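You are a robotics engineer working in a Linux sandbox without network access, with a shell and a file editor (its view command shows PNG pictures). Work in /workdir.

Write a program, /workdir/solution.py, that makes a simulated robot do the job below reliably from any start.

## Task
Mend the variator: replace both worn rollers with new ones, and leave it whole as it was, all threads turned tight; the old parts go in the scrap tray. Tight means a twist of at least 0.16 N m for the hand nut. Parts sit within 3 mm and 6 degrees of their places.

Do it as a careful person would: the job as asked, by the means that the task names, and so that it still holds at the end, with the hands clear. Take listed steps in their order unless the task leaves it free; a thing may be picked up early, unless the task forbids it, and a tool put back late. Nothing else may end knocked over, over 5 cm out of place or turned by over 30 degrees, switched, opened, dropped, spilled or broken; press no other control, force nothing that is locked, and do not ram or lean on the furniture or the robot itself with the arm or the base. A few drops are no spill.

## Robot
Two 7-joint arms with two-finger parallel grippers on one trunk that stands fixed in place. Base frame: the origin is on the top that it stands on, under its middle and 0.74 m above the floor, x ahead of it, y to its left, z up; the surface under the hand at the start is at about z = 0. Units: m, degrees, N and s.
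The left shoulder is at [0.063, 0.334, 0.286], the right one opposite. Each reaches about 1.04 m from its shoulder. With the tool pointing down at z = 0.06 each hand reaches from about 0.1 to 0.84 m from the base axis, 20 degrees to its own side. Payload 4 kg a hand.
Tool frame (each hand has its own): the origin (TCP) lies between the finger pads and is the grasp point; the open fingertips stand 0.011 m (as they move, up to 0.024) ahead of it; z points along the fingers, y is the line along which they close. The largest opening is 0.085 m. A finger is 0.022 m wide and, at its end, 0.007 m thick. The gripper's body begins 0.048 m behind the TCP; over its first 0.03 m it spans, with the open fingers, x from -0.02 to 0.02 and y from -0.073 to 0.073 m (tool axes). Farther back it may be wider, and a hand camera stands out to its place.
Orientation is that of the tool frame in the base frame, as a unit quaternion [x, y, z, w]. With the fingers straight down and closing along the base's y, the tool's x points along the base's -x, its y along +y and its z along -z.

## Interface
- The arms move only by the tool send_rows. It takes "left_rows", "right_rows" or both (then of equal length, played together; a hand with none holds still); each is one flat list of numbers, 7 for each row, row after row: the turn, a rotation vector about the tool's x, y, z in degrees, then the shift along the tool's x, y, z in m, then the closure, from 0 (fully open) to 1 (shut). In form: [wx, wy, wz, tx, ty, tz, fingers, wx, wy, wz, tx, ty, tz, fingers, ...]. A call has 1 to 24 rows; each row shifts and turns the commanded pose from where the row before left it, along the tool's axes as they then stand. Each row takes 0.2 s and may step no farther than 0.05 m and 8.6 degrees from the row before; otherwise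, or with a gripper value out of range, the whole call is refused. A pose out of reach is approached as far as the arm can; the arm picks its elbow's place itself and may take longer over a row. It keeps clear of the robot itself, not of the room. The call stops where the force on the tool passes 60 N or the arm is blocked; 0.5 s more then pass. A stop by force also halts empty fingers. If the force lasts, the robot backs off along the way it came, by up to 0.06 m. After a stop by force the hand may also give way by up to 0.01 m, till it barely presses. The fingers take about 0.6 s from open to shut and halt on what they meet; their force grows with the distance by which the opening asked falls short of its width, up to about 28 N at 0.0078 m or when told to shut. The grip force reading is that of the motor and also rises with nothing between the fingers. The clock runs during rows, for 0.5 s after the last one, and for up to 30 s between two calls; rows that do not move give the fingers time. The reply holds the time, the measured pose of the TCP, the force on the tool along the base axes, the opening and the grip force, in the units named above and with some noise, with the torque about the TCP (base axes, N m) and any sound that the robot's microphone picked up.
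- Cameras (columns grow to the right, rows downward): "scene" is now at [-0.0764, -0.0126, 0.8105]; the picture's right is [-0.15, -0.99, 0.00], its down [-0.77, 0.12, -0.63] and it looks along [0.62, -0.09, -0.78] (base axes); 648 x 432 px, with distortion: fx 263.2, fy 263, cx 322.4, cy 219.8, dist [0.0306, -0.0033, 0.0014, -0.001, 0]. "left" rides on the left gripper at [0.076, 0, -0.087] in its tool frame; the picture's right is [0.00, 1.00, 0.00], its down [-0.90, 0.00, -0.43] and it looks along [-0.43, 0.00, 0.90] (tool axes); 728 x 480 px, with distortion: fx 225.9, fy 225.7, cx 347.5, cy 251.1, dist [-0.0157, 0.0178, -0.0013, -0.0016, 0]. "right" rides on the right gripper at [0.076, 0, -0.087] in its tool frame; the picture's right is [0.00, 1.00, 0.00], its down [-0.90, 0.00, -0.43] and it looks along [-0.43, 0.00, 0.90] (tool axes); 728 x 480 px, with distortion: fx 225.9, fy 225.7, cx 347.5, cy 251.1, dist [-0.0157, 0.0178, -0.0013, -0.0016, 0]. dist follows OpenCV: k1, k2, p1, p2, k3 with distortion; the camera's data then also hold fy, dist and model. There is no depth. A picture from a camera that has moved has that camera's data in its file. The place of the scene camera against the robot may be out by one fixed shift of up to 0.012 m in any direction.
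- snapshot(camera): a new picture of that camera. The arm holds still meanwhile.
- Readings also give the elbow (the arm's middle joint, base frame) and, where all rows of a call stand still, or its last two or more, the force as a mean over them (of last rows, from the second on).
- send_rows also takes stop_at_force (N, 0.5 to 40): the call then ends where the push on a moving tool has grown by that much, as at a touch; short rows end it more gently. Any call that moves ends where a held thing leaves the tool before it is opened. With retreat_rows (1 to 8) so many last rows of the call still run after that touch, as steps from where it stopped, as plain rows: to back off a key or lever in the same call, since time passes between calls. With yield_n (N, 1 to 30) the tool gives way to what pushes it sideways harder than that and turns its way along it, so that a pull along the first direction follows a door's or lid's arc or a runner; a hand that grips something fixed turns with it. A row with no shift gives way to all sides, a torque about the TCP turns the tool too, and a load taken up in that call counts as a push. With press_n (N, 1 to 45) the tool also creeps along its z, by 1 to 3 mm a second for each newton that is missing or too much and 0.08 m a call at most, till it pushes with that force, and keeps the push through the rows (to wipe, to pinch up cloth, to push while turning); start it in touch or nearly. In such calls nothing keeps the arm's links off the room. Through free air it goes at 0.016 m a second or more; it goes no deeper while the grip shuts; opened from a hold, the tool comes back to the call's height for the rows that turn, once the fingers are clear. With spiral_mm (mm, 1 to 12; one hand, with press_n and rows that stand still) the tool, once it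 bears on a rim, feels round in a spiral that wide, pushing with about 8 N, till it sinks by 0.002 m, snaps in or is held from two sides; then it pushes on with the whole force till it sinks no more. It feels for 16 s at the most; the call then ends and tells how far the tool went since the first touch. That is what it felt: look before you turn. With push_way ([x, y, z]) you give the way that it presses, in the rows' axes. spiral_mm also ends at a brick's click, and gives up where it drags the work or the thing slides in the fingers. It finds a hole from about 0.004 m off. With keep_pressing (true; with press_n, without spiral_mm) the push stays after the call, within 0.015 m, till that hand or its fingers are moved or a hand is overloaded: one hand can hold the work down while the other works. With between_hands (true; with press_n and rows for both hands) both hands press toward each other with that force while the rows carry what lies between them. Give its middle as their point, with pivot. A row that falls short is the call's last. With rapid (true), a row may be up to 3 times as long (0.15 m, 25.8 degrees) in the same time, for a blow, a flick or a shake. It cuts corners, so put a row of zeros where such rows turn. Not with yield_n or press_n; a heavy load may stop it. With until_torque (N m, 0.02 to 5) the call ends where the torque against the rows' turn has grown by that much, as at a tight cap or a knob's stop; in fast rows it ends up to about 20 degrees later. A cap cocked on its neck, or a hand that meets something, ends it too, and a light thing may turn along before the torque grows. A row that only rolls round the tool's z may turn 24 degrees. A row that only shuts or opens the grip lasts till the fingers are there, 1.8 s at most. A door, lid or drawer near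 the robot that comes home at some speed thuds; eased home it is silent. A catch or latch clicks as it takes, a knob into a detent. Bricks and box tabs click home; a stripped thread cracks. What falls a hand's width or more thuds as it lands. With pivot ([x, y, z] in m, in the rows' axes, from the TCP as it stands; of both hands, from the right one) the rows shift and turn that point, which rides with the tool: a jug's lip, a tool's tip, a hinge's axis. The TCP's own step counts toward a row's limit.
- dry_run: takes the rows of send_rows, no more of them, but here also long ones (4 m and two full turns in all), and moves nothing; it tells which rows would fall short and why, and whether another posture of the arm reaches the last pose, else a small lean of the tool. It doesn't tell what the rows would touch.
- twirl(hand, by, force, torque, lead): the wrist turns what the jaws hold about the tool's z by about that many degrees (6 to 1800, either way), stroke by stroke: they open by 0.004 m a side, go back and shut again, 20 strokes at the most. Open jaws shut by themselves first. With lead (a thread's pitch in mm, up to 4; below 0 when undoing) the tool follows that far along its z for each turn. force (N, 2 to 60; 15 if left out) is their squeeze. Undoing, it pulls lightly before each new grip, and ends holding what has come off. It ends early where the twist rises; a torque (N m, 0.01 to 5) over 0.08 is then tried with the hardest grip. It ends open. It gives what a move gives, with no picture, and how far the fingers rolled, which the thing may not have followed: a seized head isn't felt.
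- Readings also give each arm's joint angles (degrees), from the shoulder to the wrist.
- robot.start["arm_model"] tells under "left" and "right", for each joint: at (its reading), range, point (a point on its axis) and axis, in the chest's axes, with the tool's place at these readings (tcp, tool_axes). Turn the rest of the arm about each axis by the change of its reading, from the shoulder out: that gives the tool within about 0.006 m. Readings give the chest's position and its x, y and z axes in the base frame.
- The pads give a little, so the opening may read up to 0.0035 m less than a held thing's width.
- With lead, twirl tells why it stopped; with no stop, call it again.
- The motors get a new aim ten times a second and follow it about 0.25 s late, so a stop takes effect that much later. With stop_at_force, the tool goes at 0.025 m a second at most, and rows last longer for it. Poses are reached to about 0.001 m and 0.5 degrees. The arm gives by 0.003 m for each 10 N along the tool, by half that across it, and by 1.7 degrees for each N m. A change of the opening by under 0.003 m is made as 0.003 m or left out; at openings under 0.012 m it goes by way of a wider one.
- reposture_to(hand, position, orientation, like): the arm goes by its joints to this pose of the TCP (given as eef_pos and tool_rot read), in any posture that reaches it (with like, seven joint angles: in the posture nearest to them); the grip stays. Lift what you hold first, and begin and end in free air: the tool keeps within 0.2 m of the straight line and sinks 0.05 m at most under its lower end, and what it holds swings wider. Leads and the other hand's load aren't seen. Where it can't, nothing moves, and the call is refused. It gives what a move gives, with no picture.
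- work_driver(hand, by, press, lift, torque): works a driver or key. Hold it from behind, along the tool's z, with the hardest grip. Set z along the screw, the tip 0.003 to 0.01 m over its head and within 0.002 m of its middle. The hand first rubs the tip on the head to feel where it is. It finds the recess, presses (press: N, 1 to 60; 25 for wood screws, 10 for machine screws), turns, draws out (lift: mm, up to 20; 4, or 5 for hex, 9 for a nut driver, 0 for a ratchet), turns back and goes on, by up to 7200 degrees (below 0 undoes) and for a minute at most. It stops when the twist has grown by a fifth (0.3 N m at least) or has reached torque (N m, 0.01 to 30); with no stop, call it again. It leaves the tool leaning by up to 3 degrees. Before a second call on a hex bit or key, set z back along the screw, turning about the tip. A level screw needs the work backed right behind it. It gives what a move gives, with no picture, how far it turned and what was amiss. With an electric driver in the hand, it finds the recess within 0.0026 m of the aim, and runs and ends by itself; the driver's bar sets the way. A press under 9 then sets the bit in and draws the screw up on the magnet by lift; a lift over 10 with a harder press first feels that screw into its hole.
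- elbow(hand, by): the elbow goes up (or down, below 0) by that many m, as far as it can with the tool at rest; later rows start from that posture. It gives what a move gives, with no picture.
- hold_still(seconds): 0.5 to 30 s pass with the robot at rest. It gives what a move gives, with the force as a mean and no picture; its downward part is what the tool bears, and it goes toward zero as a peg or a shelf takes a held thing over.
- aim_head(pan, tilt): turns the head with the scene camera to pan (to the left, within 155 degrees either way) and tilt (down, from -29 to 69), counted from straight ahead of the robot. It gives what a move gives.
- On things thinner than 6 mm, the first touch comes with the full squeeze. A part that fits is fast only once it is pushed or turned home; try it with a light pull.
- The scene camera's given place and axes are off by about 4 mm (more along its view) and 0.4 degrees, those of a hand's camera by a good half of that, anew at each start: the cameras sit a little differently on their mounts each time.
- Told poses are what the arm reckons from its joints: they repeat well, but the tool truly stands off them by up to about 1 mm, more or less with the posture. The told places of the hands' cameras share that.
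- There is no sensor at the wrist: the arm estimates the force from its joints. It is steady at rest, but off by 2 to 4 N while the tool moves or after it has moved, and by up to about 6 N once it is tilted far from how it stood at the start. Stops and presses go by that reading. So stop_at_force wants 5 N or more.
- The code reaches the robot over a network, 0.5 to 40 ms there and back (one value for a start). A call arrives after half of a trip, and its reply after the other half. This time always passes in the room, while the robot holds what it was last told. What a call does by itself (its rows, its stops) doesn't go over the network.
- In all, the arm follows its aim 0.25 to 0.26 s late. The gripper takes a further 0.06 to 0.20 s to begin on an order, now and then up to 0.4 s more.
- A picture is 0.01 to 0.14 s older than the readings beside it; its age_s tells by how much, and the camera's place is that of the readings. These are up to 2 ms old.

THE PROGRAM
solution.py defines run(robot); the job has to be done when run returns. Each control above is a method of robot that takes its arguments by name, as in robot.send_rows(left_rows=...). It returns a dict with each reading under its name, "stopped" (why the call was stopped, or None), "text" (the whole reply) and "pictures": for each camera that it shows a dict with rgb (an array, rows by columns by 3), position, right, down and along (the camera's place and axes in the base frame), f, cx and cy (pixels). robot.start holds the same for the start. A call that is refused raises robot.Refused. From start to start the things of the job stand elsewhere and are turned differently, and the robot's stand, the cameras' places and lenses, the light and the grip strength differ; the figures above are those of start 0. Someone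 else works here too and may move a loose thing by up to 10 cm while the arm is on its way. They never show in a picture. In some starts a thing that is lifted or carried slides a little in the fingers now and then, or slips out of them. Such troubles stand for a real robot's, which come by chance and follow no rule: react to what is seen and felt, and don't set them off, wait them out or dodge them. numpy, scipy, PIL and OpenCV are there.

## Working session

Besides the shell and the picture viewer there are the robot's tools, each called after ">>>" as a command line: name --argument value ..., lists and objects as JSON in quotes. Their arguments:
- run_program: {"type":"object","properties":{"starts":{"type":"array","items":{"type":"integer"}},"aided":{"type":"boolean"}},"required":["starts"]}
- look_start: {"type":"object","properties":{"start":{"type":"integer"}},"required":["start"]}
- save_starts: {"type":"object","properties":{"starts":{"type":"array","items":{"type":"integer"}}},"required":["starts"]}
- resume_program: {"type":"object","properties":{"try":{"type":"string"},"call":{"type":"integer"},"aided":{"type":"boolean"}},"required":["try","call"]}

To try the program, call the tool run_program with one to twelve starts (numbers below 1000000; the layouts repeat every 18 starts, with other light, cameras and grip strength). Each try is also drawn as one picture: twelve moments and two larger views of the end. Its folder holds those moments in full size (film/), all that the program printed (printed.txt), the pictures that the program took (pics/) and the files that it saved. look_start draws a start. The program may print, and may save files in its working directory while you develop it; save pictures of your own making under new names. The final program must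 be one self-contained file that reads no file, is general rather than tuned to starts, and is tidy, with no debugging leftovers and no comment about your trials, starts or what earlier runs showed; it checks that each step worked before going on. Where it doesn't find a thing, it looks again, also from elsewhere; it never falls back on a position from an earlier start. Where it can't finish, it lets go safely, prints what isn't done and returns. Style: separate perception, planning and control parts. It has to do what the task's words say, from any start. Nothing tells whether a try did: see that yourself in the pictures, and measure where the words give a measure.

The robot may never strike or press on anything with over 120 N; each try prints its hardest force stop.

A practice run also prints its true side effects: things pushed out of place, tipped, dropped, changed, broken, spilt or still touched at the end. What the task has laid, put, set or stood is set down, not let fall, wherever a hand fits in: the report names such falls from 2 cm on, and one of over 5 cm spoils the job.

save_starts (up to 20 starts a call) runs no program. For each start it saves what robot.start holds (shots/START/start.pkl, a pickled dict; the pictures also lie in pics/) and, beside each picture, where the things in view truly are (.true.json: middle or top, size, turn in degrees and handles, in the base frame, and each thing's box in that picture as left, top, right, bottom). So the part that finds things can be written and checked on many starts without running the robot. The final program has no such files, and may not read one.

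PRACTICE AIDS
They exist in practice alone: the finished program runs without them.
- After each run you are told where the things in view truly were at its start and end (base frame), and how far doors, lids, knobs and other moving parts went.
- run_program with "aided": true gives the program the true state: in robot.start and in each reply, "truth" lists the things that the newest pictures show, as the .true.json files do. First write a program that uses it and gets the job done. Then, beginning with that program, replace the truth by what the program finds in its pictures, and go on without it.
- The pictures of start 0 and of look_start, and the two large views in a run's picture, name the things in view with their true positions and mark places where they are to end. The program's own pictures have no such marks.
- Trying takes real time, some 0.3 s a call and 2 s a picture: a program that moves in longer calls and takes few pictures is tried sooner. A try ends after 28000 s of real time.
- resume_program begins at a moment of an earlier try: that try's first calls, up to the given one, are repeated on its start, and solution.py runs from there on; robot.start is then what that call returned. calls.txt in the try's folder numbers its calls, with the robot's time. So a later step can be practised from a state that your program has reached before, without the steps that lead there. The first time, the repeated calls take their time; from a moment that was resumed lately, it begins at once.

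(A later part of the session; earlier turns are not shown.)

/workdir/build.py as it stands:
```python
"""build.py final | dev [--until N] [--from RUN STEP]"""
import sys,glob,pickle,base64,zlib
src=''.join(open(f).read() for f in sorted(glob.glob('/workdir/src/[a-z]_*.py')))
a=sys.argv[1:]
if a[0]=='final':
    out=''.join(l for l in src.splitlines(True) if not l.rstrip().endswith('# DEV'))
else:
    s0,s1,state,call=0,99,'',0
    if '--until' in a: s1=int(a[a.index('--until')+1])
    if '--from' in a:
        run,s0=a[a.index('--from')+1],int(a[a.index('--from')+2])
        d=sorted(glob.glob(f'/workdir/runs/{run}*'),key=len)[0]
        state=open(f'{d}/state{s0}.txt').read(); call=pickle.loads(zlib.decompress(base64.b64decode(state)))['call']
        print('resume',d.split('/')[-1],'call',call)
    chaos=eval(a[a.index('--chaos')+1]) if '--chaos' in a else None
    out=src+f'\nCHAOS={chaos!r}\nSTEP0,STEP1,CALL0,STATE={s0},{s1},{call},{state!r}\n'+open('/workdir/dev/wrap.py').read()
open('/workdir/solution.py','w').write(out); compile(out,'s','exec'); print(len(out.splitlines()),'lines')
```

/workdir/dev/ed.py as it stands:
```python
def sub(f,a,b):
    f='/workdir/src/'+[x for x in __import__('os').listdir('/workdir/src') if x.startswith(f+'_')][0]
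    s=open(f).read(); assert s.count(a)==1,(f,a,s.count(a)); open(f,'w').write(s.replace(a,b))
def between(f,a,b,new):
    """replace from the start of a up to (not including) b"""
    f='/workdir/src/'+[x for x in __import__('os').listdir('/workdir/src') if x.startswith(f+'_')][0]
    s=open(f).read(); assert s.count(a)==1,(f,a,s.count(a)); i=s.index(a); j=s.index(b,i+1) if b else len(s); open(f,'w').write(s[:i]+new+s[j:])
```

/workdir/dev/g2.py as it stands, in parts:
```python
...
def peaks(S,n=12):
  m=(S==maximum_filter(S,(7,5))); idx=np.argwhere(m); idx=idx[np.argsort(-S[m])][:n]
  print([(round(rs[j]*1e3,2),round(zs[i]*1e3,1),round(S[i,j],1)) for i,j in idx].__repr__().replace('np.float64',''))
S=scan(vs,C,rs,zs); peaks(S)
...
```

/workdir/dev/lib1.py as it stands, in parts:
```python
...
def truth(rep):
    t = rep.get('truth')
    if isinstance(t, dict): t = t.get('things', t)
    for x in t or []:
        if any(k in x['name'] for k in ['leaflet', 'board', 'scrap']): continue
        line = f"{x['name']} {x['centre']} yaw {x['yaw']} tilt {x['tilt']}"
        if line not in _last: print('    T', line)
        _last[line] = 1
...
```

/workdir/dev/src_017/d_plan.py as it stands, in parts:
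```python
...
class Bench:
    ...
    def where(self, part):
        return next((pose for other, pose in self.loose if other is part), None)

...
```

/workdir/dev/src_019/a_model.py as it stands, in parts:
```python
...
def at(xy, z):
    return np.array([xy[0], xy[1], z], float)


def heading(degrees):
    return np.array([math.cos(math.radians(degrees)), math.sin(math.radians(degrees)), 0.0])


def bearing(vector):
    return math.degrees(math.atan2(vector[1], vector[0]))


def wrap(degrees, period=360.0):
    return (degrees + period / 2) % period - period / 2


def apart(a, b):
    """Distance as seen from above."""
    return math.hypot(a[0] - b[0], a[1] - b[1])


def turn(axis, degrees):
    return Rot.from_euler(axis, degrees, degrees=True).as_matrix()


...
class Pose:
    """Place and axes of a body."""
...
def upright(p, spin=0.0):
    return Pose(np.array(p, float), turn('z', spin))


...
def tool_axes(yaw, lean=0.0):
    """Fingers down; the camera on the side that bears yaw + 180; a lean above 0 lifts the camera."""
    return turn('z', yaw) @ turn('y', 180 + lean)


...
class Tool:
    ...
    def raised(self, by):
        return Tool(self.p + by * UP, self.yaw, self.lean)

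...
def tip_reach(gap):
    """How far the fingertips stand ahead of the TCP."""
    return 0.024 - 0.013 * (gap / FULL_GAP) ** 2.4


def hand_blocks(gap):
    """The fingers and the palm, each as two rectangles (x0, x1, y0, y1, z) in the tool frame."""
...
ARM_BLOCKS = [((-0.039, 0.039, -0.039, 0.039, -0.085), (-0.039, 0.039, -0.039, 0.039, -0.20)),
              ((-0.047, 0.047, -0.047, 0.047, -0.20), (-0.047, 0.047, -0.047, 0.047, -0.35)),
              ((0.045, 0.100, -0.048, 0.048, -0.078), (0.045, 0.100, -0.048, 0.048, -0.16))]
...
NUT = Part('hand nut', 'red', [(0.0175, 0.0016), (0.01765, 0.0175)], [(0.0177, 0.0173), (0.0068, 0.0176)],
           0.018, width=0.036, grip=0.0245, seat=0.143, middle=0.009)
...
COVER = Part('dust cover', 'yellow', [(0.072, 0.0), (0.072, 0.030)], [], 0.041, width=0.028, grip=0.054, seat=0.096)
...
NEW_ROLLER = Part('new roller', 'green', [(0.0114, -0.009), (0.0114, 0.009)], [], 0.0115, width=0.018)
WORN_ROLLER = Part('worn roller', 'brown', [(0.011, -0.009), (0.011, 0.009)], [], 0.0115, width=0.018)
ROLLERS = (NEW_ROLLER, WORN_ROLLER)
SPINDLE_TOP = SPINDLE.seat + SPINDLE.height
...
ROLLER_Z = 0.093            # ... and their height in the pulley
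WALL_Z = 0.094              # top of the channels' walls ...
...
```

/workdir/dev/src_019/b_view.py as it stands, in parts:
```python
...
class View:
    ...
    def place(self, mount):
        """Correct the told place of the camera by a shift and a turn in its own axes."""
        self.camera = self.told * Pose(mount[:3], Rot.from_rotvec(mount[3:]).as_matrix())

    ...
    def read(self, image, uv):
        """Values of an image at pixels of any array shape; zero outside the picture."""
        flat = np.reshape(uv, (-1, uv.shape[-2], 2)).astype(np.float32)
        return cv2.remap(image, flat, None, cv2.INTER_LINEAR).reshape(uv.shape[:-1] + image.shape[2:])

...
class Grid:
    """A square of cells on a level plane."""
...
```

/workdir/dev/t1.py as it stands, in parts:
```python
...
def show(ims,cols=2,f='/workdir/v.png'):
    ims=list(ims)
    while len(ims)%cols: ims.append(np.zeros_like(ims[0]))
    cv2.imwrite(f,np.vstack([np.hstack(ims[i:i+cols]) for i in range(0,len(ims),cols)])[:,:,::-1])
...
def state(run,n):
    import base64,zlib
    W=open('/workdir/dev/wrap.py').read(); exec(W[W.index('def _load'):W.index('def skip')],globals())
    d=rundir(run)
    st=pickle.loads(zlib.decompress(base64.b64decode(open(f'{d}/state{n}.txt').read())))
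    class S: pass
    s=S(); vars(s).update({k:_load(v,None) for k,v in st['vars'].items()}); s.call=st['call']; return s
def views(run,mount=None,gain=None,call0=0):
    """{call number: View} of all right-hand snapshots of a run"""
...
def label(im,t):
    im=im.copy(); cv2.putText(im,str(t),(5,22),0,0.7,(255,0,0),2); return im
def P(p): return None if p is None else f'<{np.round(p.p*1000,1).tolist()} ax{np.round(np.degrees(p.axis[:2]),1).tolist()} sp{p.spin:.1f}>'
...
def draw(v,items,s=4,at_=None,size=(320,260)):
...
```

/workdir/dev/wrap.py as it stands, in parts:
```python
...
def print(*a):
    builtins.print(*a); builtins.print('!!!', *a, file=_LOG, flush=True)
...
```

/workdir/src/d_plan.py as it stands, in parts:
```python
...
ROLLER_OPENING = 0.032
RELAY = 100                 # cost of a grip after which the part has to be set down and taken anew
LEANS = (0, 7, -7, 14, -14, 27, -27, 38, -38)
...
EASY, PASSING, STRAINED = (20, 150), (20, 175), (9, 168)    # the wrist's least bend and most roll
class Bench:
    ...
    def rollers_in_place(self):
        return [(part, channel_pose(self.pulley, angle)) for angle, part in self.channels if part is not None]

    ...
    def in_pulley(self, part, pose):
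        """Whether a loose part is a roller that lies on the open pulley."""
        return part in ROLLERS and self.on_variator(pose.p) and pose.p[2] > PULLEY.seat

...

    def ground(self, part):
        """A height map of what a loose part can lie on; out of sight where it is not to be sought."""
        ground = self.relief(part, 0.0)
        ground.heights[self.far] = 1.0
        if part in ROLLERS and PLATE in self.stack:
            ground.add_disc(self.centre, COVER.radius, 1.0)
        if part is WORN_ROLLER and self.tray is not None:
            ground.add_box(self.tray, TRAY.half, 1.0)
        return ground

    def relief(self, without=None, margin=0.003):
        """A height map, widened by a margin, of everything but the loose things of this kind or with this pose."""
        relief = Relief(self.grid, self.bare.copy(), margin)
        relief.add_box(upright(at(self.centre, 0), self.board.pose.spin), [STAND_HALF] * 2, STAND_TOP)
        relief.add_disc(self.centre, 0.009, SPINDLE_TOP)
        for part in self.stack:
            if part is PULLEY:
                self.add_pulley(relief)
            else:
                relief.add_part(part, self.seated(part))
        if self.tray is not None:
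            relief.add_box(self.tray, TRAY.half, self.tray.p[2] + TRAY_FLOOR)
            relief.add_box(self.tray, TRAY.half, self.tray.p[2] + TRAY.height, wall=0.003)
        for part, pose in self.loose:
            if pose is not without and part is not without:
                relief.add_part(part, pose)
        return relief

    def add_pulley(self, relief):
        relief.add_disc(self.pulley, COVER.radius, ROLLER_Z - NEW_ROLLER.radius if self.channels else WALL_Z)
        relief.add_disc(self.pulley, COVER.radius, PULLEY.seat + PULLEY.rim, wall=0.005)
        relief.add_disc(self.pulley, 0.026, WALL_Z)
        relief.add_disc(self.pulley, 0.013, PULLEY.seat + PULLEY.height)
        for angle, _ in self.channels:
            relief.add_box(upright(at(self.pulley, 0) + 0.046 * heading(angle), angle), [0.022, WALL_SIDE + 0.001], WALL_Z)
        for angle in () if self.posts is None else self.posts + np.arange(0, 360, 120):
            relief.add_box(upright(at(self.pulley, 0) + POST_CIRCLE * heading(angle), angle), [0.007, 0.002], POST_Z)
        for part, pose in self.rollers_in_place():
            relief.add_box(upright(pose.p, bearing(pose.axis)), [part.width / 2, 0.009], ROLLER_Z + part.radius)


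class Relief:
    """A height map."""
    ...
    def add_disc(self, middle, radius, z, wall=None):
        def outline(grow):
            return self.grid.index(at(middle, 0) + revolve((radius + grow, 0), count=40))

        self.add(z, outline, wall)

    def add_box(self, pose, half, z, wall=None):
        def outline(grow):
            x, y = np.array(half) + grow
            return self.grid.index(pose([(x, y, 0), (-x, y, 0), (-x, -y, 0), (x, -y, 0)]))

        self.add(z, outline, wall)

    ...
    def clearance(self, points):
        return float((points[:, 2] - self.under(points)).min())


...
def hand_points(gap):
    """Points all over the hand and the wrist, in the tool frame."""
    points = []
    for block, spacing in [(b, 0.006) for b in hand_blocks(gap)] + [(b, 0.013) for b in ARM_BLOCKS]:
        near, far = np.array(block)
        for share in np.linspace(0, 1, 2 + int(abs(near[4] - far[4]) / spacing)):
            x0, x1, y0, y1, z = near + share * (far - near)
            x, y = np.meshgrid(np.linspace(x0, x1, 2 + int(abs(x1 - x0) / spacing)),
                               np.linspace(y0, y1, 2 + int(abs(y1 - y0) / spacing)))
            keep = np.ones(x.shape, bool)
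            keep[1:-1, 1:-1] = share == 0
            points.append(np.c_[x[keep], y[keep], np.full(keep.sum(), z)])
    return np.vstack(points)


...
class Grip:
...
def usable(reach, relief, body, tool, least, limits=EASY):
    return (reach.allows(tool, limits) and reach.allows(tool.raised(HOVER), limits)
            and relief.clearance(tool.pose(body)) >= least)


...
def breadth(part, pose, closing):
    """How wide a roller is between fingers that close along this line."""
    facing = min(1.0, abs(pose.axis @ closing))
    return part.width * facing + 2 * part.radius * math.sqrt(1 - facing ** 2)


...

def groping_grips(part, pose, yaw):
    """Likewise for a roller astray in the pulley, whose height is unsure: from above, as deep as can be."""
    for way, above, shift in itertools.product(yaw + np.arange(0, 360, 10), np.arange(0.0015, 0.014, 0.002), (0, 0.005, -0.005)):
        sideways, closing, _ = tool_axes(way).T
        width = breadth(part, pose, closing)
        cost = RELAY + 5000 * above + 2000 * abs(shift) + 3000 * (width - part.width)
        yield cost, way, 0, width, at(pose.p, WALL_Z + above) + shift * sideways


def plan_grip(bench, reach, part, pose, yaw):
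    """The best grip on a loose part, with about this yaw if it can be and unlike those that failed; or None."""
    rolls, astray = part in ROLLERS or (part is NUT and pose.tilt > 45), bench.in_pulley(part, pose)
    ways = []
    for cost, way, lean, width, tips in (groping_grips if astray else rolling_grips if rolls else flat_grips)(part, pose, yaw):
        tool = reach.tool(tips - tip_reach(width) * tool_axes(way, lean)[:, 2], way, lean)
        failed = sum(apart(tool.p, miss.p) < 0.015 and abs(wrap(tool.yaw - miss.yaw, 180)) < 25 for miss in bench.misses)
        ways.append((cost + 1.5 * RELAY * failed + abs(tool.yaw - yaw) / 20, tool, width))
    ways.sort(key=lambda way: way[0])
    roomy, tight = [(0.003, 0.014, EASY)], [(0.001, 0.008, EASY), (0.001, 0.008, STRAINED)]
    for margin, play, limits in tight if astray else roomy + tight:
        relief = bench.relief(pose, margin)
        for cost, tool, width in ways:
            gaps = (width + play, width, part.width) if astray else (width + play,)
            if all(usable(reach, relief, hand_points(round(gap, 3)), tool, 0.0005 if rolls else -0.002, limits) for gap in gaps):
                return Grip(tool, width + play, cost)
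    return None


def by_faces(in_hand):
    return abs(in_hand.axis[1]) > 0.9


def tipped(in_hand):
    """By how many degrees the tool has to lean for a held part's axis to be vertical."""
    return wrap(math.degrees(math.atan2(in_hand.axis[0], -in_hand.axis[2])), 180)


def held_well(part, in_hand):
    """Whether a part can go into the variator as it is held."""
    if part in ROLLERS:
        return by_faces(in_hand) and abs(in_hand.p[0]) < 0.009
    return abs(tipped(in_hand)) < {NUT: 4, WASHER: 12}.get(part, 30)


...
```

```bash
cd /workdir; cat > dev/pk.py <<'E'
exec(open('/workdir/dev/t1.py').read())
ims=[]
for s,pos,k0 in ((3,(0.558,-0.208,0.1),83),(2,(0.557,-0.208,0.1),84),(4,(0.539,-0.194,0.097),145)):
    run=f'020_start{s}'
    V=views(run); ks=[k for k in sorted(V) if k>=k0-2][:4]
    for k in ks:
        v=V[k]
        print(s,k,[(x['name'],np.round(np.array(x['centre'])*1000).tolist(),x.get('tilt'),x.get('yaw')) for x in (v.truth.get('things') if isinstance(v.truth,dict) else v.truth or []) if 'roller' in x['name'] and apart(x['centre'],pos)<0.01])
        ims.append(label(draw(v,[],4,pos,(190,170)),f'{s}:{k}'))
show(ims,4)
E
python dev/pk.py
```

```text
3 83 [('worn roller', [557.0, -208.0, 100.0], 91, 131.0)]
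3 85 [('worn roller', [557.0, -208.0, 100.0], 91, 131.0)]
3 93 [('worn roller', [559.0, -208.0, 100.0], 100, 102.0)]
3 95 [('worn roller', [559.0, -208.0, 100.0], 100, 102.0)]
2 82 [('worn roller', [557.0, -208.0, 101.0], 62, 82.0)]
2 84 [('worn roller', [557.0, -208.0, 101.0], 62, 82.0)]
2 92 [('worn roller', [558.0, -209.0, 100.0], 66, 75.0)]
2 102 [('worn roller', [557.0, -208.0, 100.0], 66, 79.0)]
4 145 [('variator roller', [539.0, -194.0, 97.0], 122, 30.0)]
4 147 [('variator roller', [539.0, -194.0, 97.0], 122, 30.0)]
4 155 [('variator roller', [538.0, -199.0, 97.0], 108, 7.0)]
4 157 [('variator roller', [538.0, -199.0, 97.0], 108, 7.0)]
```

View /workdir/v.png

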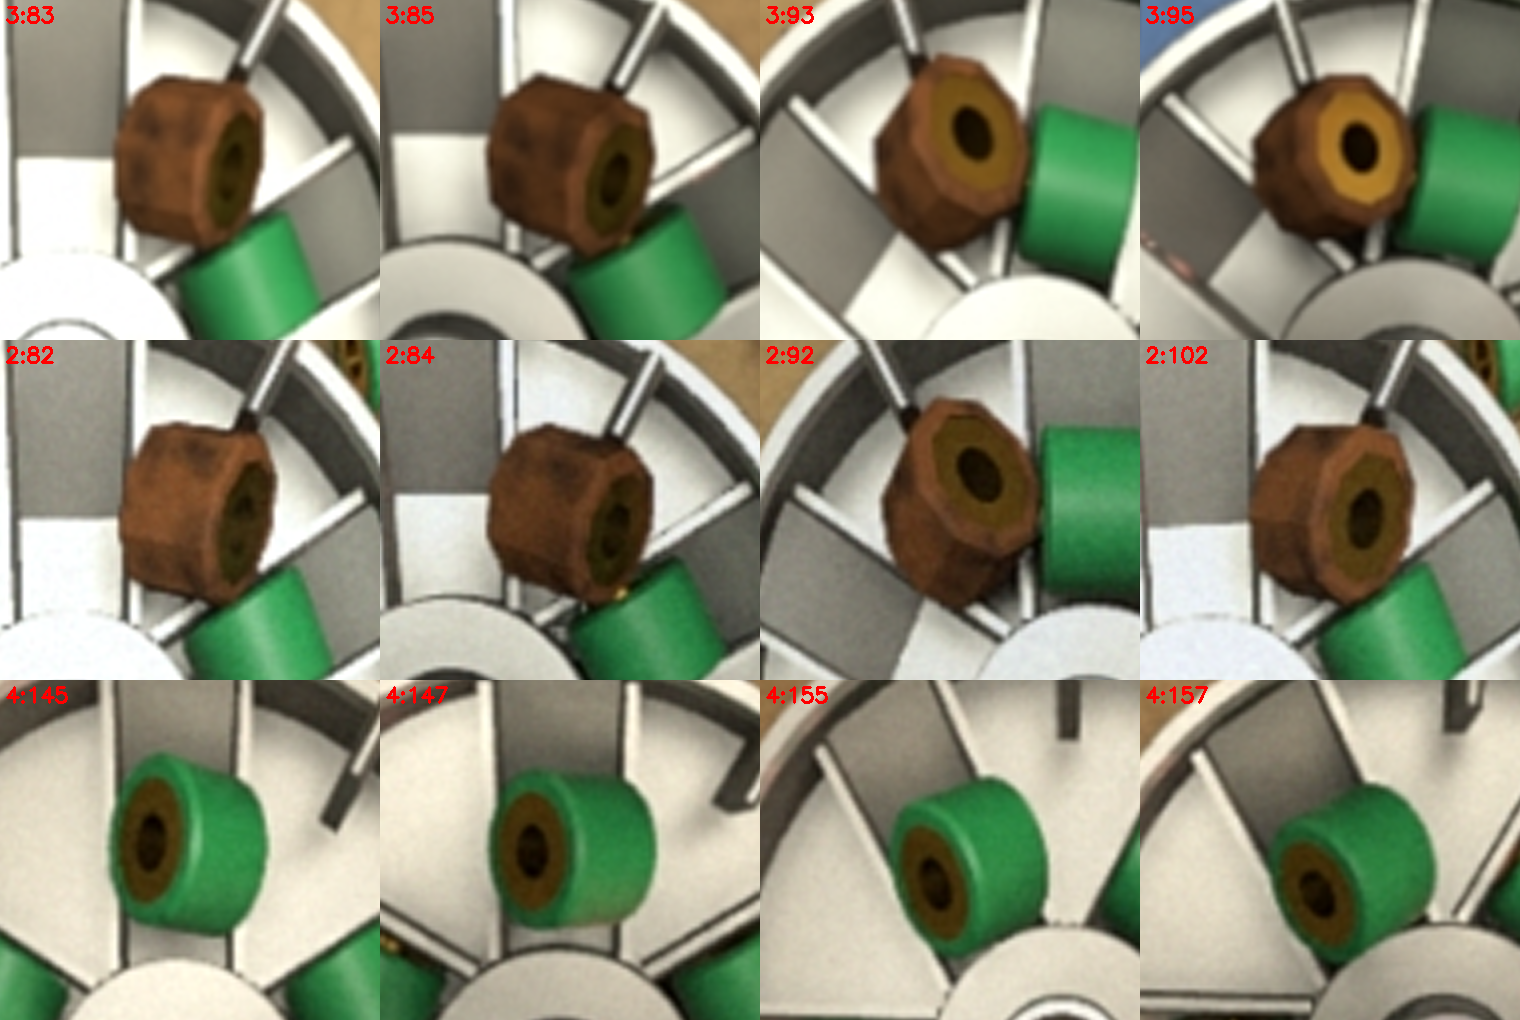

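```bash
cd /workdir; cat > dev/pk2.py <<'E'
exec(open('/workdir/dev/t1.py').read())
# exact model, pulley frame: channels at 0,60,..; posts at 30,150,270
def height(P,full):
    r=np.hypot(P[:,0],P[:,1]); h=np.where(r<0.0705,0.094,0.0)
    h=np.where((r>0.0665)&(r<0.0705),0.1025,h); h=np.where(r<0.026,0.095,h); h=np.where(r<0.013,0.112,h); h=np.where(r<0.009,0.155,h)
    for a in (30,150,270):
        q=P@turn('z',a); h=np.where((q[:,0]>0.0545)&(q[:,0]<0.068)&(abs(q[:,1])<0.0025),0.112,h)
    for a in full:
        q=P@turn('z',a); d=0.0119**2-(q[:,0]-0.0385)**2
        h=np.where((d>0)&(abs(q[:,1])<0.010),np.maximum(h,0.093+np.sqrt(d.clip(0))),h)
    return h
def dense(gap):
    pts=[hand_points(gap)]
    t=tip_reach(gap)
    for s in (1,-1):
        x,y,z=np.meshgrid(np.linspace(-.011,.011,23),s*(gap/2+np.linspace(0,.007,6)),t-np.linspace(0,.022,23))
        keep=(abs(x)>.0109)|(z>t-1e-5)
        pts.append(np.c_[x[keep],y[keep],z[keep]])
    return np.vstack(pts)
print(len(hand_points(0.032)))
cases={'C0 stand':(54.5,95,), 'C1':(49.5,88),'C2':(52,91),'C5':(51.5,89),'B':(44,30),'B2':(43,32),'A':(41,60)}
for name,(u,b) in cases.items():
    c=u/1000*heading(b); res=[]
    for gap in (0.032,):
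      body=dense(gap)
      for way,lean,shift in itertools.product(range(0,180,10),(0,14,-14,27,-27,38,-38,45,-45),(-.009,-0.006,-0.003,0,0.003,0.006,.009)):
        R=tool_axes(way,lean); tips=at(c,0.094)+shift*R[:,0]
        pts=Pose(tips-tip_reach(gap)*R[:,2],R)(body)
        lift=(height(pts,(0,120,180,300))-pts[:,2]).max()+0.0007
        res.append((round(94+lift*1000,1),round(wrap(way-b,180)),lean*(1 if abs(wrap(way-b))<90 else -1),shift*1000))
    res.sort(); best={}
    for r in res: best.setdefault(r[1],r)
    print(name,[best[k] for k in sorted(best) if best[k][0]<103.5])
E
python dev/pk2.py | sed 's/np.float64//g'
```

```text
2437
C0 stand [((103.2), -85, 0, -9.0), ((103.2), -65, 0, -9.0), ((103.2), -55, 0, -9.0), ((103.2), -45, 0, -9.0), ((103.2), -35, 0, -9.0), ((103.2), -25, 0, -9.0), ((100.8), -15, 14, 9.0), ((96.4), -5, 27, 9.0), ((98.1), 5, 38, 9.0), ((101.8), 15, -27, -9.0), ((103.2), 25, 0, -9.0), ((103.2), 85, 0, -9.0)]
C1 [((103.2), -58, 0, -9.0), ((103.2), -48, 0, -9.0), ((103.0), -38, -14, -9.0), ((98.0), -28, 14, 9.0), ((96.4), -18, 27, 9.0), ((96.1), -8, 45, 9.0), ((98.2), 2, 45, 6.0), ((101.0), 12, 45, 9.0)]
C2 [((103.2), -61, 0, -9.0), ((103.2), -51, 0, -9.0), ((103.2), -41, 0, -9.0), ((103.2), -31, -14, -9.0), ((98.7), -21, 14, 9.0), ((96.5), -11, 27, 9.0), ((96.1), -1, 45, 9.0), ((98.3), 9, 45, 9.0), ((101.3), 19, 38, 9.0)]
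C5 [((103.2), -59, 0, -9.0), ((103.2), -49, 0, -9.0), ((103.2), -39, 0, -9.0), ((102.7), -29, -14, -9.0), ((97.9), -19, 27, 9.0), ((95.9), -9, 38, 9.0), ((96.1), 1, 45, 9.0), ((98.7), 11, 45, 9.0), ((101.9), 21, 45, 9.0)]
B [((102.9), 0, 38, 0), ((100.4), 10, 45, 3.0), ((97.3), 20, 45, 9.0), ((95.9), 30, 38, 9.0), ((95.6), 40, 27, 9.0), ((95.2), 50, 14, 9.0)]
B2 [((102.9), -62, 27, -9.0), ((101.8), 8, 45, 3.0), ((99.0), 18, 45, 6.0), ((96.1), 28, 45, 9.0), ((95.7), 38, 27, 9.0), ((100.2), 48, 27, 9.0)]
A [((97.1), -90, -45, 9.0), ((96.9), -80, 38, -9.0), ((96.6), -70, 27, -9.0), ((96.6), -60, 14, 3.0), ((95.9), -50, 38, 9.0), ((95.6), -40, 27, 9.0), ((94.7), -30, 0, -3.0), ((94.7), -20, 0, -3.0), ((94.7), -10, 0, -6.0), ((94.7), 0, 0, -9.0), ((94.7), 10, 0, -6.0), ((94.7), 20, 0, -3.0), ((94.7), 30, 0, -3.0), ((95.6), 40, 27, 9.0), ((96.1), 50, 45, 9.0), ((96.6), 60, 14, 3.0), ((96.6), 70, 27, 9.0), ((96.9), 80, 38, 9.0)]
```

```bash
cd /workdir; cat > /tmp/e3.py <<'E'
exec(open('dev/ed.py').read())
between('d','''def groping_grips(part, pose, yaw):''','''def by_faces(in_hand):''','''def plan_grip(bench, reach, part, pose, yaw):
    """The best grip on a loose part, with about this yaw if it can be and unlike those that failed; or None."""
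    if bench.in_pulley(part, pose):
        return plan_groping(bench, reach, part, pose, yaw)
    rolls = part in ROLLERS or (part is NUT and pose.tilt > 45)
    ways = []
    for cost, way, lean, width, tips in (rolling_grips if rolls else flat_grips)(part, pose, yaw):
        tool = reach.tool(tips - tip_reach(width) * tool_axes(way, lean)[:, 2], way, lean)
        ways.append((cost + 1.5 * RELAY * bench.misses_like(tool, 25) + abs(tool.yaw - yaw) / 20, tool, width))
    ways.sort(key=lambda way: way[0])
    for margin, play, limits in ((0.003, 0.014, EASY), (0.001, 0.008, EASY), (0.001, 0.008, STRAINED)):
        relief = bench.relief(pose, margin)
        for cost, tool, width in ways:
            if usable(reach, relief, hand_points(round(width + play, 3)), tool, 0.0005 if rolls else -0.002, limits):
                return Grip(tool, width + play, cost)
    return None


def plan_groping(bench, reach, part, pose, yaw):
    """The deepest grip on a roller astray in the pulley, or None. Leaning fingers get a corner into a narrow place."""
    relief, body, grips = bench.pulley_relief(), hand_points(ROLLER_OPENING), []
    for way, lean, shift in itertools.product(range(0, 360, 10), LEANS + (45, -45), np.linspace(-0.009, 0.009, 7)):
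        sideways, closing, ahead = tool_axes(way, lean).T
        tool = reach.tool(at(pose.p, WALL_Z) + shift * sideways - tip_reach(ROLLER_OPENING) * ahead, way, lean)
        above = 0.001 - relief.clearance(tool.pose(body))
        cost = (10000 * above + 2000 * abs(shift) + 2000 * (breadth(part, pose, closing) - part.width) + abs(lean) / 4
                + 25 * bench.misses_like(tool, 8) + abs(tool.yaw - yaw) / 40)
        if above < 0.014:
            grips.append(Grip(tool.raised(above), ROLLER_OPENING, cost))
    grips.sort(key=lambda grip: grip.cost)
    return next((grip for grip in grips if usable(reach, relief, body, grip.tool, 0, STRAINED)), None)


''')
sub('d','''    def ground(self, part):''','''    def misses_like(self, tool, degrees):
        """How many grips have failed at about this place and yaw."""
        return sum(apart(tool.p, miss.p) < 0.015 and abs(wrap(tool.yaw - miss.yaw, 180)) < degrees for miss in self.misses)

    def ground(self, part):''')
sub('d','''        relief.add_disc(self.centre, 0.009, SPINDLE_TOP)
        for part in self.stack:''','''        for part in self.stack:''')
sub('d','''    def add_pulley(self, relief):
''','''    def pulley_relief(self):
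        """A fine height map of the open pulley alone, filled up to the top of its walls."""
        grid = Grid(self.pulley, 0.08, 0.0005)
        relief = Relief(grid, np.zeros((grid.count, grid.count), np.float32), 0.0003)
        relief.add_disc(self.pulley, COVER.radius, WALL_Z)
        self.add_pulley(relief)
        return relief

    def add_pulley(self, relief):
        relief.add_disc(self.centre, 0.009, SPINDLE_TOP)
''')
sub('d','''        for part, pose in self.rollers_in_place():
            relief.add_box(upright(pose.p, bearing(pose.axis)), [part.width / 2, 0.009], ROLLER_Z + part.radius)
''','''        for (part, pose), step in itertools.product(self.rollers_in_place(), np.radians(np.arange(15, 91, 15))):
            half = [part.width / 2 + 0.0005, part.radius * math.sin(step)]
            relief.add_box(upright(pose.p, bearing(pose.axis)), half, ROLLER_Z + part.radius * math.cos(step - 0.15))
''')
sub('d','''    for block, spacing in [(b, 0.006) for b in hand_blocks(gap)] + [(b, 0.013) for b in ARM_BLOCKS]:
        near, far = np.array(block)
''','''    for block in hand_blocks(gap) + ARM_BLOCKS:
        near, far = np.array(block)
        spacing = 0.013 if block in ARM_BLOCKS else 0.003 if near[4] == tip_reach(gap) else 0.006
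''')
E
python /tmp/e3.py
cat > dev/pk3.py <<'E'
exec(open('/workdir/dev/t1.py').read())
import time
st=state('018_start24',5); b=st.bench
for cx in (0.52,0.47):
  b.centre=b.pulley=np.array([cx,-.23]); b.posts=30
  b.channels=[(60*k,p) for k,p in enumerate([NEW_ROLLER,None,NEW_ROLLER,NEW_ROLLER,None,NEW_ROLLER])]
  for u,bb in [(54.5,90),(50,90),(54.5,210),(50,210),(54.5,330),(50,330),(44,30),(44,150),(44,270),(41,60),(41,240)]:
    pose=upright(at(b.pulley,0.093)+u/1000*heading(bb)); t=time.time(); b.misses=[]; out=[]
    for n in range(3):
        g=plan_grip(b,st.arm.reach,WORN_ROLLER,pose,-90)
        if g is None: break
        T=g.tool.pose; tip=T((0,0,tip_reach(.032))); sh=-(at(pose.p,0)-at(tip,0))@heading(g.tool.yaw)/(T.R[:,0]@heading(g.tool.yaw))
        out.append(f'y{g.tool.yaw:.0f}({wrap(g.tool.yaw-bb,180):.0f}) l{g.tool.lean:.0f} sh{sh*1000:.0f} h{(tip-sh*T.R[:,0])[2]*1000:.1f}')
        b.misses.append(g.tool)
    print(cx,u,bb,out,round(time.time()-t,1))
E
python dev/pk3.py
```

```text
0.52 54.5 90 ['y-90(-0) l-38 sh-9 h96.2', 'y-90(-0) l-38 sh-9 h96.2', 'y-100(-10) l-27 sh-9 h99.3'] 0.9
0.52 50 90 ['y-110(-20) l-27 sh-9 h95.9', 'y-100(-10) l-38 sh-9 h96.2', 'y-90(-0) l-45 sh-9 h96.8'] 0.9
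0.52 54.5 210 ['y-150(0) l-27 sh-6 h99.3', 'y-140(10) l27 sh9 h99.3', 'y-160(-10) l-27 sh-6 h100.9'] 0.9
0.52 50 210 ['y-130(20) l27 sh9 h96.9', 'y-140(10) l27 sh6 h98.1', 'y-120(30) l14 sh9 h98.4'] 0.9
0.52 54.5 330 ['y-30(0) l27 sh6 h98.2', 'y-40(-10) l27 sh9 h99.3', 'y-20(10) l27 sh9 h99.3'] 0.9
0.52 50 330 ['y-30(0) l-14 sh-9 h99.8', 'y-40(-10) l27 sh3 h102.0', 'y-20(10) l27 sh3 h102.0'] 0.9
0.52 44 30 ['y-100(50) l-7 sh-6 h95.7', 'y-110(40) l-27 sh-9 h95.9', 'y-120(30) l-38 sh-9 h96.2'] 0.9
0.52 44 150 ['y-30(0) l-27 sh-0 h103.4', 'y-40(-10) l-14 sh-0 h104.7', 'y-20(10) l-14 sh-0 h104.7'] 0.9
0.52 44 270 ['y-140(-50) l7 sh6 h95.6', 'y-130(-40) l27 sh9 h95.9', 'y-120(-30) l38 sh9 h96.2'] 0.9
0.52 41 60 ['y-90(30) l0 sh-0 h95.0', 'y-100(20) l0 sh-0 h95.0', 'y-110(10) l0 sh-0 h95.0'] 0.9
0.52 41 240 ['y-90(30) l0 sh-0 h95.0', 'y-100(20) l0 sh-0 h95.0', 'y-80(40) l0 sh-0 h95.0'] 0.9
0.47 54.5 90 ['y-90(-0) l-38 sh-9 h96.2', 'y-90(-0) l-38 sh-9 h96.2', 'y-100(-10) l-27 sh-9 h99.3'] 0.9
0.47 50 90 ['y-110(-20) l-27 sh-9 h95.9', 'y-100(-10) l-38 sh-9 h96.2', 'y-90(0) l-45 sh-9 h96.8'] 0.9
0.47 54.5 210 ['y-150(0) l-27 sh-6 h99.3', 'y-140(10) l-27 sh-3 h100.7', 'y-160(-10) l-27 sh-6 h100.9'] 0.9
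0.47 50 210 ['y-130(20) l27 sh9 h96.9', 'y-140(10) l-27 sh-9 h98.0', 'y-120(30) l14 sh9 h98.4'] 0.9
0.47 54.5 330 ['y-30(0) l38 sh9 h96.2', 'y-30(0) l38 sh9 h96.2', 'y-40(-10) l27 sh9 h99.3'] 0.9
0.47 50 330 ['y-30(0) l38 sh3 h99.9', 'y-40(-10) l27 sh3 h102.0', 'y-20(10) l27 sh3 h102.0'] 0.9
0.47 44 30 ['y-100(50) l-7 sh-6 h95.7', 'y-110(40) l-27 sh-9 h95.9', 'y-120(30) l-38 sh-9 h96.2'] 0.9
0.47 44 150 ['y-30(0) l-27 sh-0 h103.4', 'y-40(-10) l-14 sh-0 h104.7', 'y-20(10) l-14 sh-0 h104.7'] 0.9
0.47 44 270 ['y-140(-50) l7 sh6 h95.6', 'y-130(-40) l27 sh9 h95.9', 'y-140(-50) l7 sh6 h95.6'] 0.9
0.47 41 60 ['y-90(30) l0 sh-0 h95.0', 'y-100(20) l0 sh-0 h95.0', 'y-110(10) l0 sh-0 h95.0'] 0.9
0.47 41 240 ['y-90(30) l0 sh-0 h95.0', 'y-100(20) l0 sh-0 h95.0', 'y-80(40) l0 sh-0 h95.0'] 0.9
```

```bash
cd /workdir; python dev/gcov.py 60 2>&1 | tail -8; python build.py dev --until 6 --chaos "'pulley'"
```

```text
018_start26 new roller lying no grip 3 of 60 relay 15 0.23s
018_start26 new roller standing no grip 0 of 60 relay 60 0.24s
018_start26 washer flat no grip 0 of 60 relay 21 0.18s
018_start26 hand nut flat no grip 0 of 60 relay 2 0.18s
018_start26 dust cover flat no grip 0 of 60 relay 0 0.12s
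018_start26 ramp plate flat no grip 0 of 60 relay 0 0.07s
018_start23 new roller lying no grip 2 of 60 relay 15 0.22s
018_start23 new roller standing no grip 0 of 60 relay 60 0.24s
2200 lines
```

>>> run_program --starts '[0,1,2,3,4,5]' --aided true

```text
start 0: the program ran to its end; ended at 354 s after 207 calls; force stops 0; side effects: none; picture: runs/021_start0/film.png
truly, at the start (base frame, m): fan pulley middle [0.52, -0.23, 0.053], turned 0.0 degrees; sliding pulley middle [0.52, -0.23, 0.089], turned 0.0 degrees; variator roller middle [0.691, -0.253, 0.02], turned 44.0 degrees; variator roller middle [0.614, -0.189, 0.02], turned -89.0 degrees; dust cover middle [0.52, -0.23, 0.116], turned 0.0 degrees; clamp washer middle [0.52, -0.23, 0.14], turned 0.0 degrees; hand nut middle [0.52, -0.23, 0.152], turned 0.0 degrees; scrap top [0.79, -0.08, 0.013], turned 0.0 degrees; variator leaflet middle [0.563, 0.157, 0.133], turned -9.0 degrees; variator board middle [0.52, -0.155, 0.011], turned 0.0 degrees; variator stand middle [0.52, -0.23, 0.082], turned 0.0 degrees
truly, at the end (base frame, m): fan pulley middle [0.52, -0.23, 0.053], turned -1.0 degrees; pulley boss middle [0.52, -0.23, 0.088], turned -4.0 degrees; sliding pulley middle [0.52, -0.231, 0.089], turned 0.0 degrees; variator roller middle [0.558, -0.231, 0.093], turned 0.0 degrees; variator roller middle [0.539, -0.198, 0.093], turned 61.0 degrees; variator roller middle [0.5, -0.198, 0.094], turned 120.0 degrees; variator roller middle [0.482, -0.231, 0.094], turned 179.0 degrees; variator roller middle [0.5, -0.265, 0.093], turned 60.0 degrees; variator roller middle [0.538, -0.263, 0.093], turned -61.0 degrees; ramp plate middle [0.628, -0.081, 0.021], turned 0.0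 degrees; dust cover middle [0.376, -0.123, 0.029], turned 0.0 degrees; clamp washer middle [0.497, -0.111, 0.012], turned 0.0 degrees; hand nut middle [0.532, -0.055, 0.018], turned -5.0 degrees; worn roller middle [0.815, -0.079, 0.025], turned 0.0 degrees; worn roller middle [0.778, -0.08, 0.025], turned 180.0 degrees; scrap top [0.79, -0.08, 0.013], turned 0.0 degrees
Trying again: the worn roller slipped out of the fingers.
Trying again: the new roller slipped out of the fingers.
Trying again: the new roller slipped out of the fingers.
Trying again: the new roller slipped out of the fingers.

start 1: the program ran to its end; ended at 431 s after 250 calls; force stops 0; side effects: none; picture: runs/021_start1/film.png
truly, at the start (base frame, m): fan pulley middle [0.52, -0.23, 0.053], turned 0.0 degrees; sliding pulley middle [0.52, -0.23, 0.089], turned 0.0 degrees; variator roller middle [0.444, -0.349, 0.009], turned -33.0 degrees; variator roller middle [0.698, -0.306, 0.021], turned -115.0 degrees; dust cover middle [0.52, -0.23, 0.116], turned 0.0 degrees; clamp washer middle [0.52, -0.23, 0.14], turned 0.0 degrees; hand nut middle [0.52, -0.23, 0.152], turned 0.0 degrees; scrap top [0.79, -0.08, 0.013], turned 0.0 degrees; variator leaflet middle [0.607, 0.155, 0.133], turned 1.0 degrees; variator board middle [0.52, -0.155, 0.011], turned 0.0 degrees; variator stand middle [0.52, -0.23, 0.082], turned 0.0 degrees
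truly, at the end (base frame, m): fan pulley middle [0.52, -0.229, 0.053], turned 2.0 degrees; pulley boss middle [0.52, -0.229, 0.088], turned 6.0 degrees; sliding pulley middle [0.52, -0.229, 0.089], turned 3.0 degrees; variator roller middle [0.559, -0.226, 0.093], turned 4.0 degrees; variator roller middle [0.502, -0.263, 0.093], turned 63.0 degrees; variator roller middle [0.499, -0.198, 0.093], turned 124.0 degrees; variator roller middle [0.481, -0.231, 0.093], turned -177.0 degrees; variator roller middle [0.537, -0.195, 0.094], turned 63.0 degrees; variator roller middle [0.541, -0.26, 0.093], turned -58.0 degrees; ramp plate middle [0.51, -0.082, 0.021], turned 0.0 degrees; dust cover middle [0.371, -0.122, 0.029], turned 0.0 degrees; clamp washer middle [0.671, -0.141, 0.012], turned 0.0 degrees; hand nut middle [0.629, -0.091, 0.018], turned -4.0 degrees; worn roller middle [0.81, -0.078, 0.022], turned 48.0 degrees; worn roller middle [0.781, -0.087, 0.024], turned -165.0 degrees; scrap top [0.79, -0.08, 0.013], turned 0.0 degrees
Trying again: the worn roller slipped out of the fingers.
Trying again: the worn roller slipped out of the fingers.
Trying again: the worn roller slipped out of the fingers.
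Trying again: the new roller slipped out of the fingers.
Trying again: the new roller slipped out of the fingers.
Trying again: the new roller slipped out of the fingers.
Trying again: the fingers did not get hold of the new roller.
Trying again: the fingers did not get hold of the new roller.
Trying again: the fingers did not get hold of the new roller.

start 2: the program ran to its end; ended at 419 s after 267 calls; force stops 0; side effects: none; picture: runs/021_start2/film.png
truly, at the start (base frame, m): fan pulley middle [0.52, -0.23, 0.053], turned 0.0 degrees; sliding pulley middle [0.52, -0.23, 0.089], turned 0.0 degrees; variator roller middle [0.641, -0.149, 0.02], turned 126.0 degrees; variator roller middle [0.625, -0.19, 0.02], turned 85.0 degrees; dust cover middle [0.52, -0.23, 0.116], turned 0.0 degrees; clamp washer middle [0.52, -0.23, 0.14], turned 0.0 degrees; hand nut middle [0.52, -0.23, 0.152], turned 0.0 degrees; scrap top [0.79, -0.08, 0.013], turned 0.0 degrees; variator leaflet middle [0.49, 0.144, 0.133], turned -5.0 degrees; variator board middle [0.52, -0.155, 0.011], turned 0.0 degrees
truly, at the end (base frame, m): fan pulley middle [0.519, -0.23, 0.053], turned -1.0 degrees; pulley boss middle [0.519, -0.23, 0.088], turned 0.0 degrees; sliding pulley middle [0.519, -0.231, 0.089], turned 0.0 degrees; variator roller middle [0.558, -0.231, 0.093], turned 0.0 degrees; variator roller middle [0.538, -0.197, 0.093], turned 59.0 degrees; variator roller middle [0.499, -0.197, 0.093], turned 120.0 degrees; variator roller middle [0.481, -0.231, 0.093], turned -180.0 degrees; variator roller middle [0.499, -0.264, 0.093], turned 60.0 degrees; variator roller middle [0.538, -0.265, 0.093], turned -60.0 degrees; ramp plate middle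 [0.509, -0.081, 0.021], turned 0.0 degrees; dust cover middle [0.372, -0.123, 0.029], turned 0.0 degrees; clamp washer middle [0.27, -0.058, 0.012], turned 0.0 degrees; hand nut middle [0.629, -0.064, 0.018], turned -3.0 degrees; worn roller middle [0.809, -0.08, 0.025], turned 0.0 degrees; worn roller middle [0.761, -0.087, 0.022], turned 166.0 degrees; scrap top [0.79, -0.08, 0.013], turned 0.0 degrees
Trying again: the worn roller slipped out of the fingers.
Trying again: the fingers did not get hold of the new roller.
Trying again: the new roller slipped out of the fingers.
Trying again: the new roller slipped out of the fingers.
Trying again: the fingers did not get hold of the new roller.
Trying again: the fingers did not get hold of the new roller.
Trying again: the new roller slipped out of the fingers.
Trying again: the fingers did not get hold of the new roller.

start 3: the program ran to its end; ended at 409 s after 241 calls; force stops 0; side effects: none; picture: runs/021_start3/film.png
truly, at the start (base frame, m): fan pulley middle [0.52, -0.23, 0.053], turned 0.0 degrees; sliding pulley middle [0.52, -0.23, 0.089], turned 0.0 degrees; variator roller middle [0.64, -0.148, 0.02], turned -132.0 degrees; variator roller middle [0.696, -0.313, 0.02], turned -41.0 degrees; dust cover middle [0.52, -0.23, 0.116], turned 0.0 degrees; clamp washer middle [0.52, -0.23, 0.14], turned 0.0 degrees; hand nut middle [0.52, -0.23, 0.152], turned 0.0 degrees; scrap top [0.79, -0.08, 0.013], turned 0.0 degrees; variator leaflet middle [0.581, 0.148, 0.133], turned -3.0 degrees
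truly, at the end (base frame, m): fan pulley middle [0.521, -0.23, 0.053], turned -1.0 degrees; pulley boss middle [0.521, -0.229, 0.088], turned -1.0 degrees; sliding pulley middle [0.521, -0.229, 0.089], turned -1.0 degrees; variator roller middle [0.56, -0.23, 0.094], turned 0.0 degrees; variator roller middle [0.541, -0.196, 0.093], turned -120.0 degrees; variator roller middle [0.502, -0.197, 0.093], turned 119.0 degrees; variator roller middle [0.484, -0.229, 0.093], turned -178.0 degrees; variator roller middle [0.502, -0.261, 0.093], turned -120.0 degrees; variator roller middle [0.541, -0.263, 0.093], turned -61.0 degrees; ramp plate middle [0.511, -0.081, 0.021], turned 0.0 degrees; dust cover middle [0.373, -0.122, 0.029], turned 0.0 degrees; clamp washer middle [0.272, -0.057, 0.012], turned 0.0 degrees; hand nut middle [0.631, -0.06, 0.018], turned -5.0 degrees; worn roller middle [0.823, -0.082, 0.025], turned 52.0 degrees; worn roller middle [0.79, -0.083, 0.022], turned -165.0 degrees; scrap top [0.794, -0.079, 0.013], turned 2.0 degrees
Trying again: the worn roller slipped out of the fingers.
Trying again: the worn roller slipped out of the fingers.
Trying again: the new roller slipped out of the fingers.
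Trying again: the new roller slipped out of the fingers.
Trying again: the new roller slipped out of the fingers.

start 4: the program ran to its end; ended at 490 s after 319 calls; force stops 0; side effects: none; picture: runs/021_start4/film.png
truly, at the start (base frame, m): fan pulley middle [0.52, -0.23, 0.053], turned 0.0 degrees; sliding pulley middle [0.52, -0.23, 0.089], turned 0.0 degrees; variator roller middle [0.652, -0.221, 0.02], turned -120.0 degrees; variator roller middle [0.698, -0.235, 0.02], turned -57.0 degrees; dust cover middle [0.52, -0.23, 0.116], turned 0.0 degrees; clamp washer middle [0.52, -0.23, 0.14], turned 0.0 degrees; hand nut middle [0.52, -0.23, 0.152], turned 0.0 degrees; scrap top [0.79, -0.08, 0.013], turned 0.0 degrees; variator leaflet middle [0.511, 0.148, 0.133], turned 7.0 degrees; variator stand middle [0.52, -0.23, 0.082], turned 0.0 degrees; variator board middle [0.52, -0.155, 0.011], turned 0.0 degrees
truly, at the end (base frame, m): fan pulley middle [0.519, -0.23, 0.053], turned 0.0 degrees; pulley boss middle [0.52, -0.231, 0.088], turned 2.0 degrees; sliding pulley middle [0.52, -0.231, 0.089], turned -2.0 degrees; variator roller middle [0.499, -0.264, 0.093], turned 58.0 degrees; variator roller middle [0.54, -0.198, 0.094], turned -122.0 degrees; variator roller middle [0.502, -0.198, 0.093], turned 117.0 degrees; variator roller middle [0.483, -0.23, 0.094], turned 178.0 degrees; variator roller middle [0.558, -0.232, 0.094], turned -2.0 degrees; variator roller middle [0.538, -0.265, 0.093], turned -62.0 degrees; ramp plate middle [0.407, -0.1, 0.021], turned 0.0 degrees; dust cover middle [0.256, -0.124, 0.029], turned 0.0 degrees; clamp washer middle [0.574, -0.064, 0.012], turned 0.0 degrees; hand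 nut middle [0.508, -0.057, 0.018], turned -3.0 degrees; worn roller middle [0.796, -0.077, 0.022], turned -146.0 degrees; scrap top [0.79, -0.08, 0.013], turned 0.0 degrees; variator stand middle [0.52, -0.23, 0.082], turned 0.0 degrees
Trying again: the worn roller slipped out of the fingers.
Trying again: the worn roller slipped out of the fingers.
Trying again: the new roller slipped out of the fingers.
Trying again: the fingers did not get hold of the new roller.
Trying again: the fingers did not get hold of the new roller.
Trying again: the fingers did not get hold of the new roller.
Trying again: the fingers did not get hold of the new roller.
Trying again: the fingers did not get hold of the new roller.
Trying again: the fingers did not get hold of the new roller.
Trying again: the fingers did not get hold of the new roller.
Trying again: the new roller slipped out of the fingers.
Trying again: the new roller slipped out of the fingers.

start 5: the program ran to its end; ended at 245 s after 135 calls; force stops 0; side effects: none; picture: runs/021_start5/film.png
truly, at the start (base frame, m): fan pulley middle [0.47, -0.23, 0.053], turned 0.0 degrees; sliding pulley middle [0.47, -0.23, 0.089], turned 0.0 degrees; variator roller middle [0.586, -0.158, 0.02], turned -70.0 degrees; variator roller middle [0.665, -0.305, 0.02], turned 44.0 degrees; dust cover middle [0.47, -0.23, 0.116], turned 0.0 degrees; clamp washer middle [0.47, -0.23, 0.14], turned 0.0 degrees; hand nut middle [0.47, -0.23, 0.152], turned 0.0 degrees; scrap top [0.74, -0.08, 0.013], turned 0.0 degrees; variator stand middle [0.47, -0.23, 0.082], turned 0.0 degrees; variator leaflet middle [0.538, 0.154, 0.133], turned -1.0 degrees; variator board middle [0.47, -0.155, 0.011],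 turned 0.0 degrees
truly, at the end (base frame, m): fan pulley middle [0.471, -0.23, 0.053], turned -2.0 degrees; pulley boss middle [0.471, -0.23, 0.088], turned -5.0 degrees; sliding pulley middle [0.471, -0.23, 0.089], turned -8.0 degrees; variator roller middle [0.51, -0.236, 0.093], turned -8.0 degrees; variator roller middle [0.495, -0.2, 0.094], turned -128.0 degrees; variator roller middle [0.457, -0.196, 0.093], turned 112.0 degrees; variator roller middle [0.434, -0.225, 0.093], turned 172.0 degrees; variator roller middle [0.448, -0.259, 0.093], turned 52.0 degrees; variator roller middle [0.486, -0.266, 0.093], turned -68.0 degrees; ramp plate middle [0.462, -0.081, 0.021], turned 0.0 degrees; dust cover middle [0.325, -0.122, 0.029], turned 0.0 degrees; clamp washer middle [0.624, -0.081, 0.012], turned 0.0 degrees; hand nut middle [0.565, -0.057, 0.018], turned -6.0 degrees; worn roller middle [0.734, -0.081, 0.025], turned -49.0 degrees; worn roller middle [0.425, -0.25, 0.091], turned -128.0 degrees; scrap top [0.74, -0.08, 0.013], turned 0.0 degrees
Trying again: the worn roller slipped out of the fingers.
Trying again: the worn roller slipped out of the fingers.
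Trying again: the new roller slipped out of the fingers.
```

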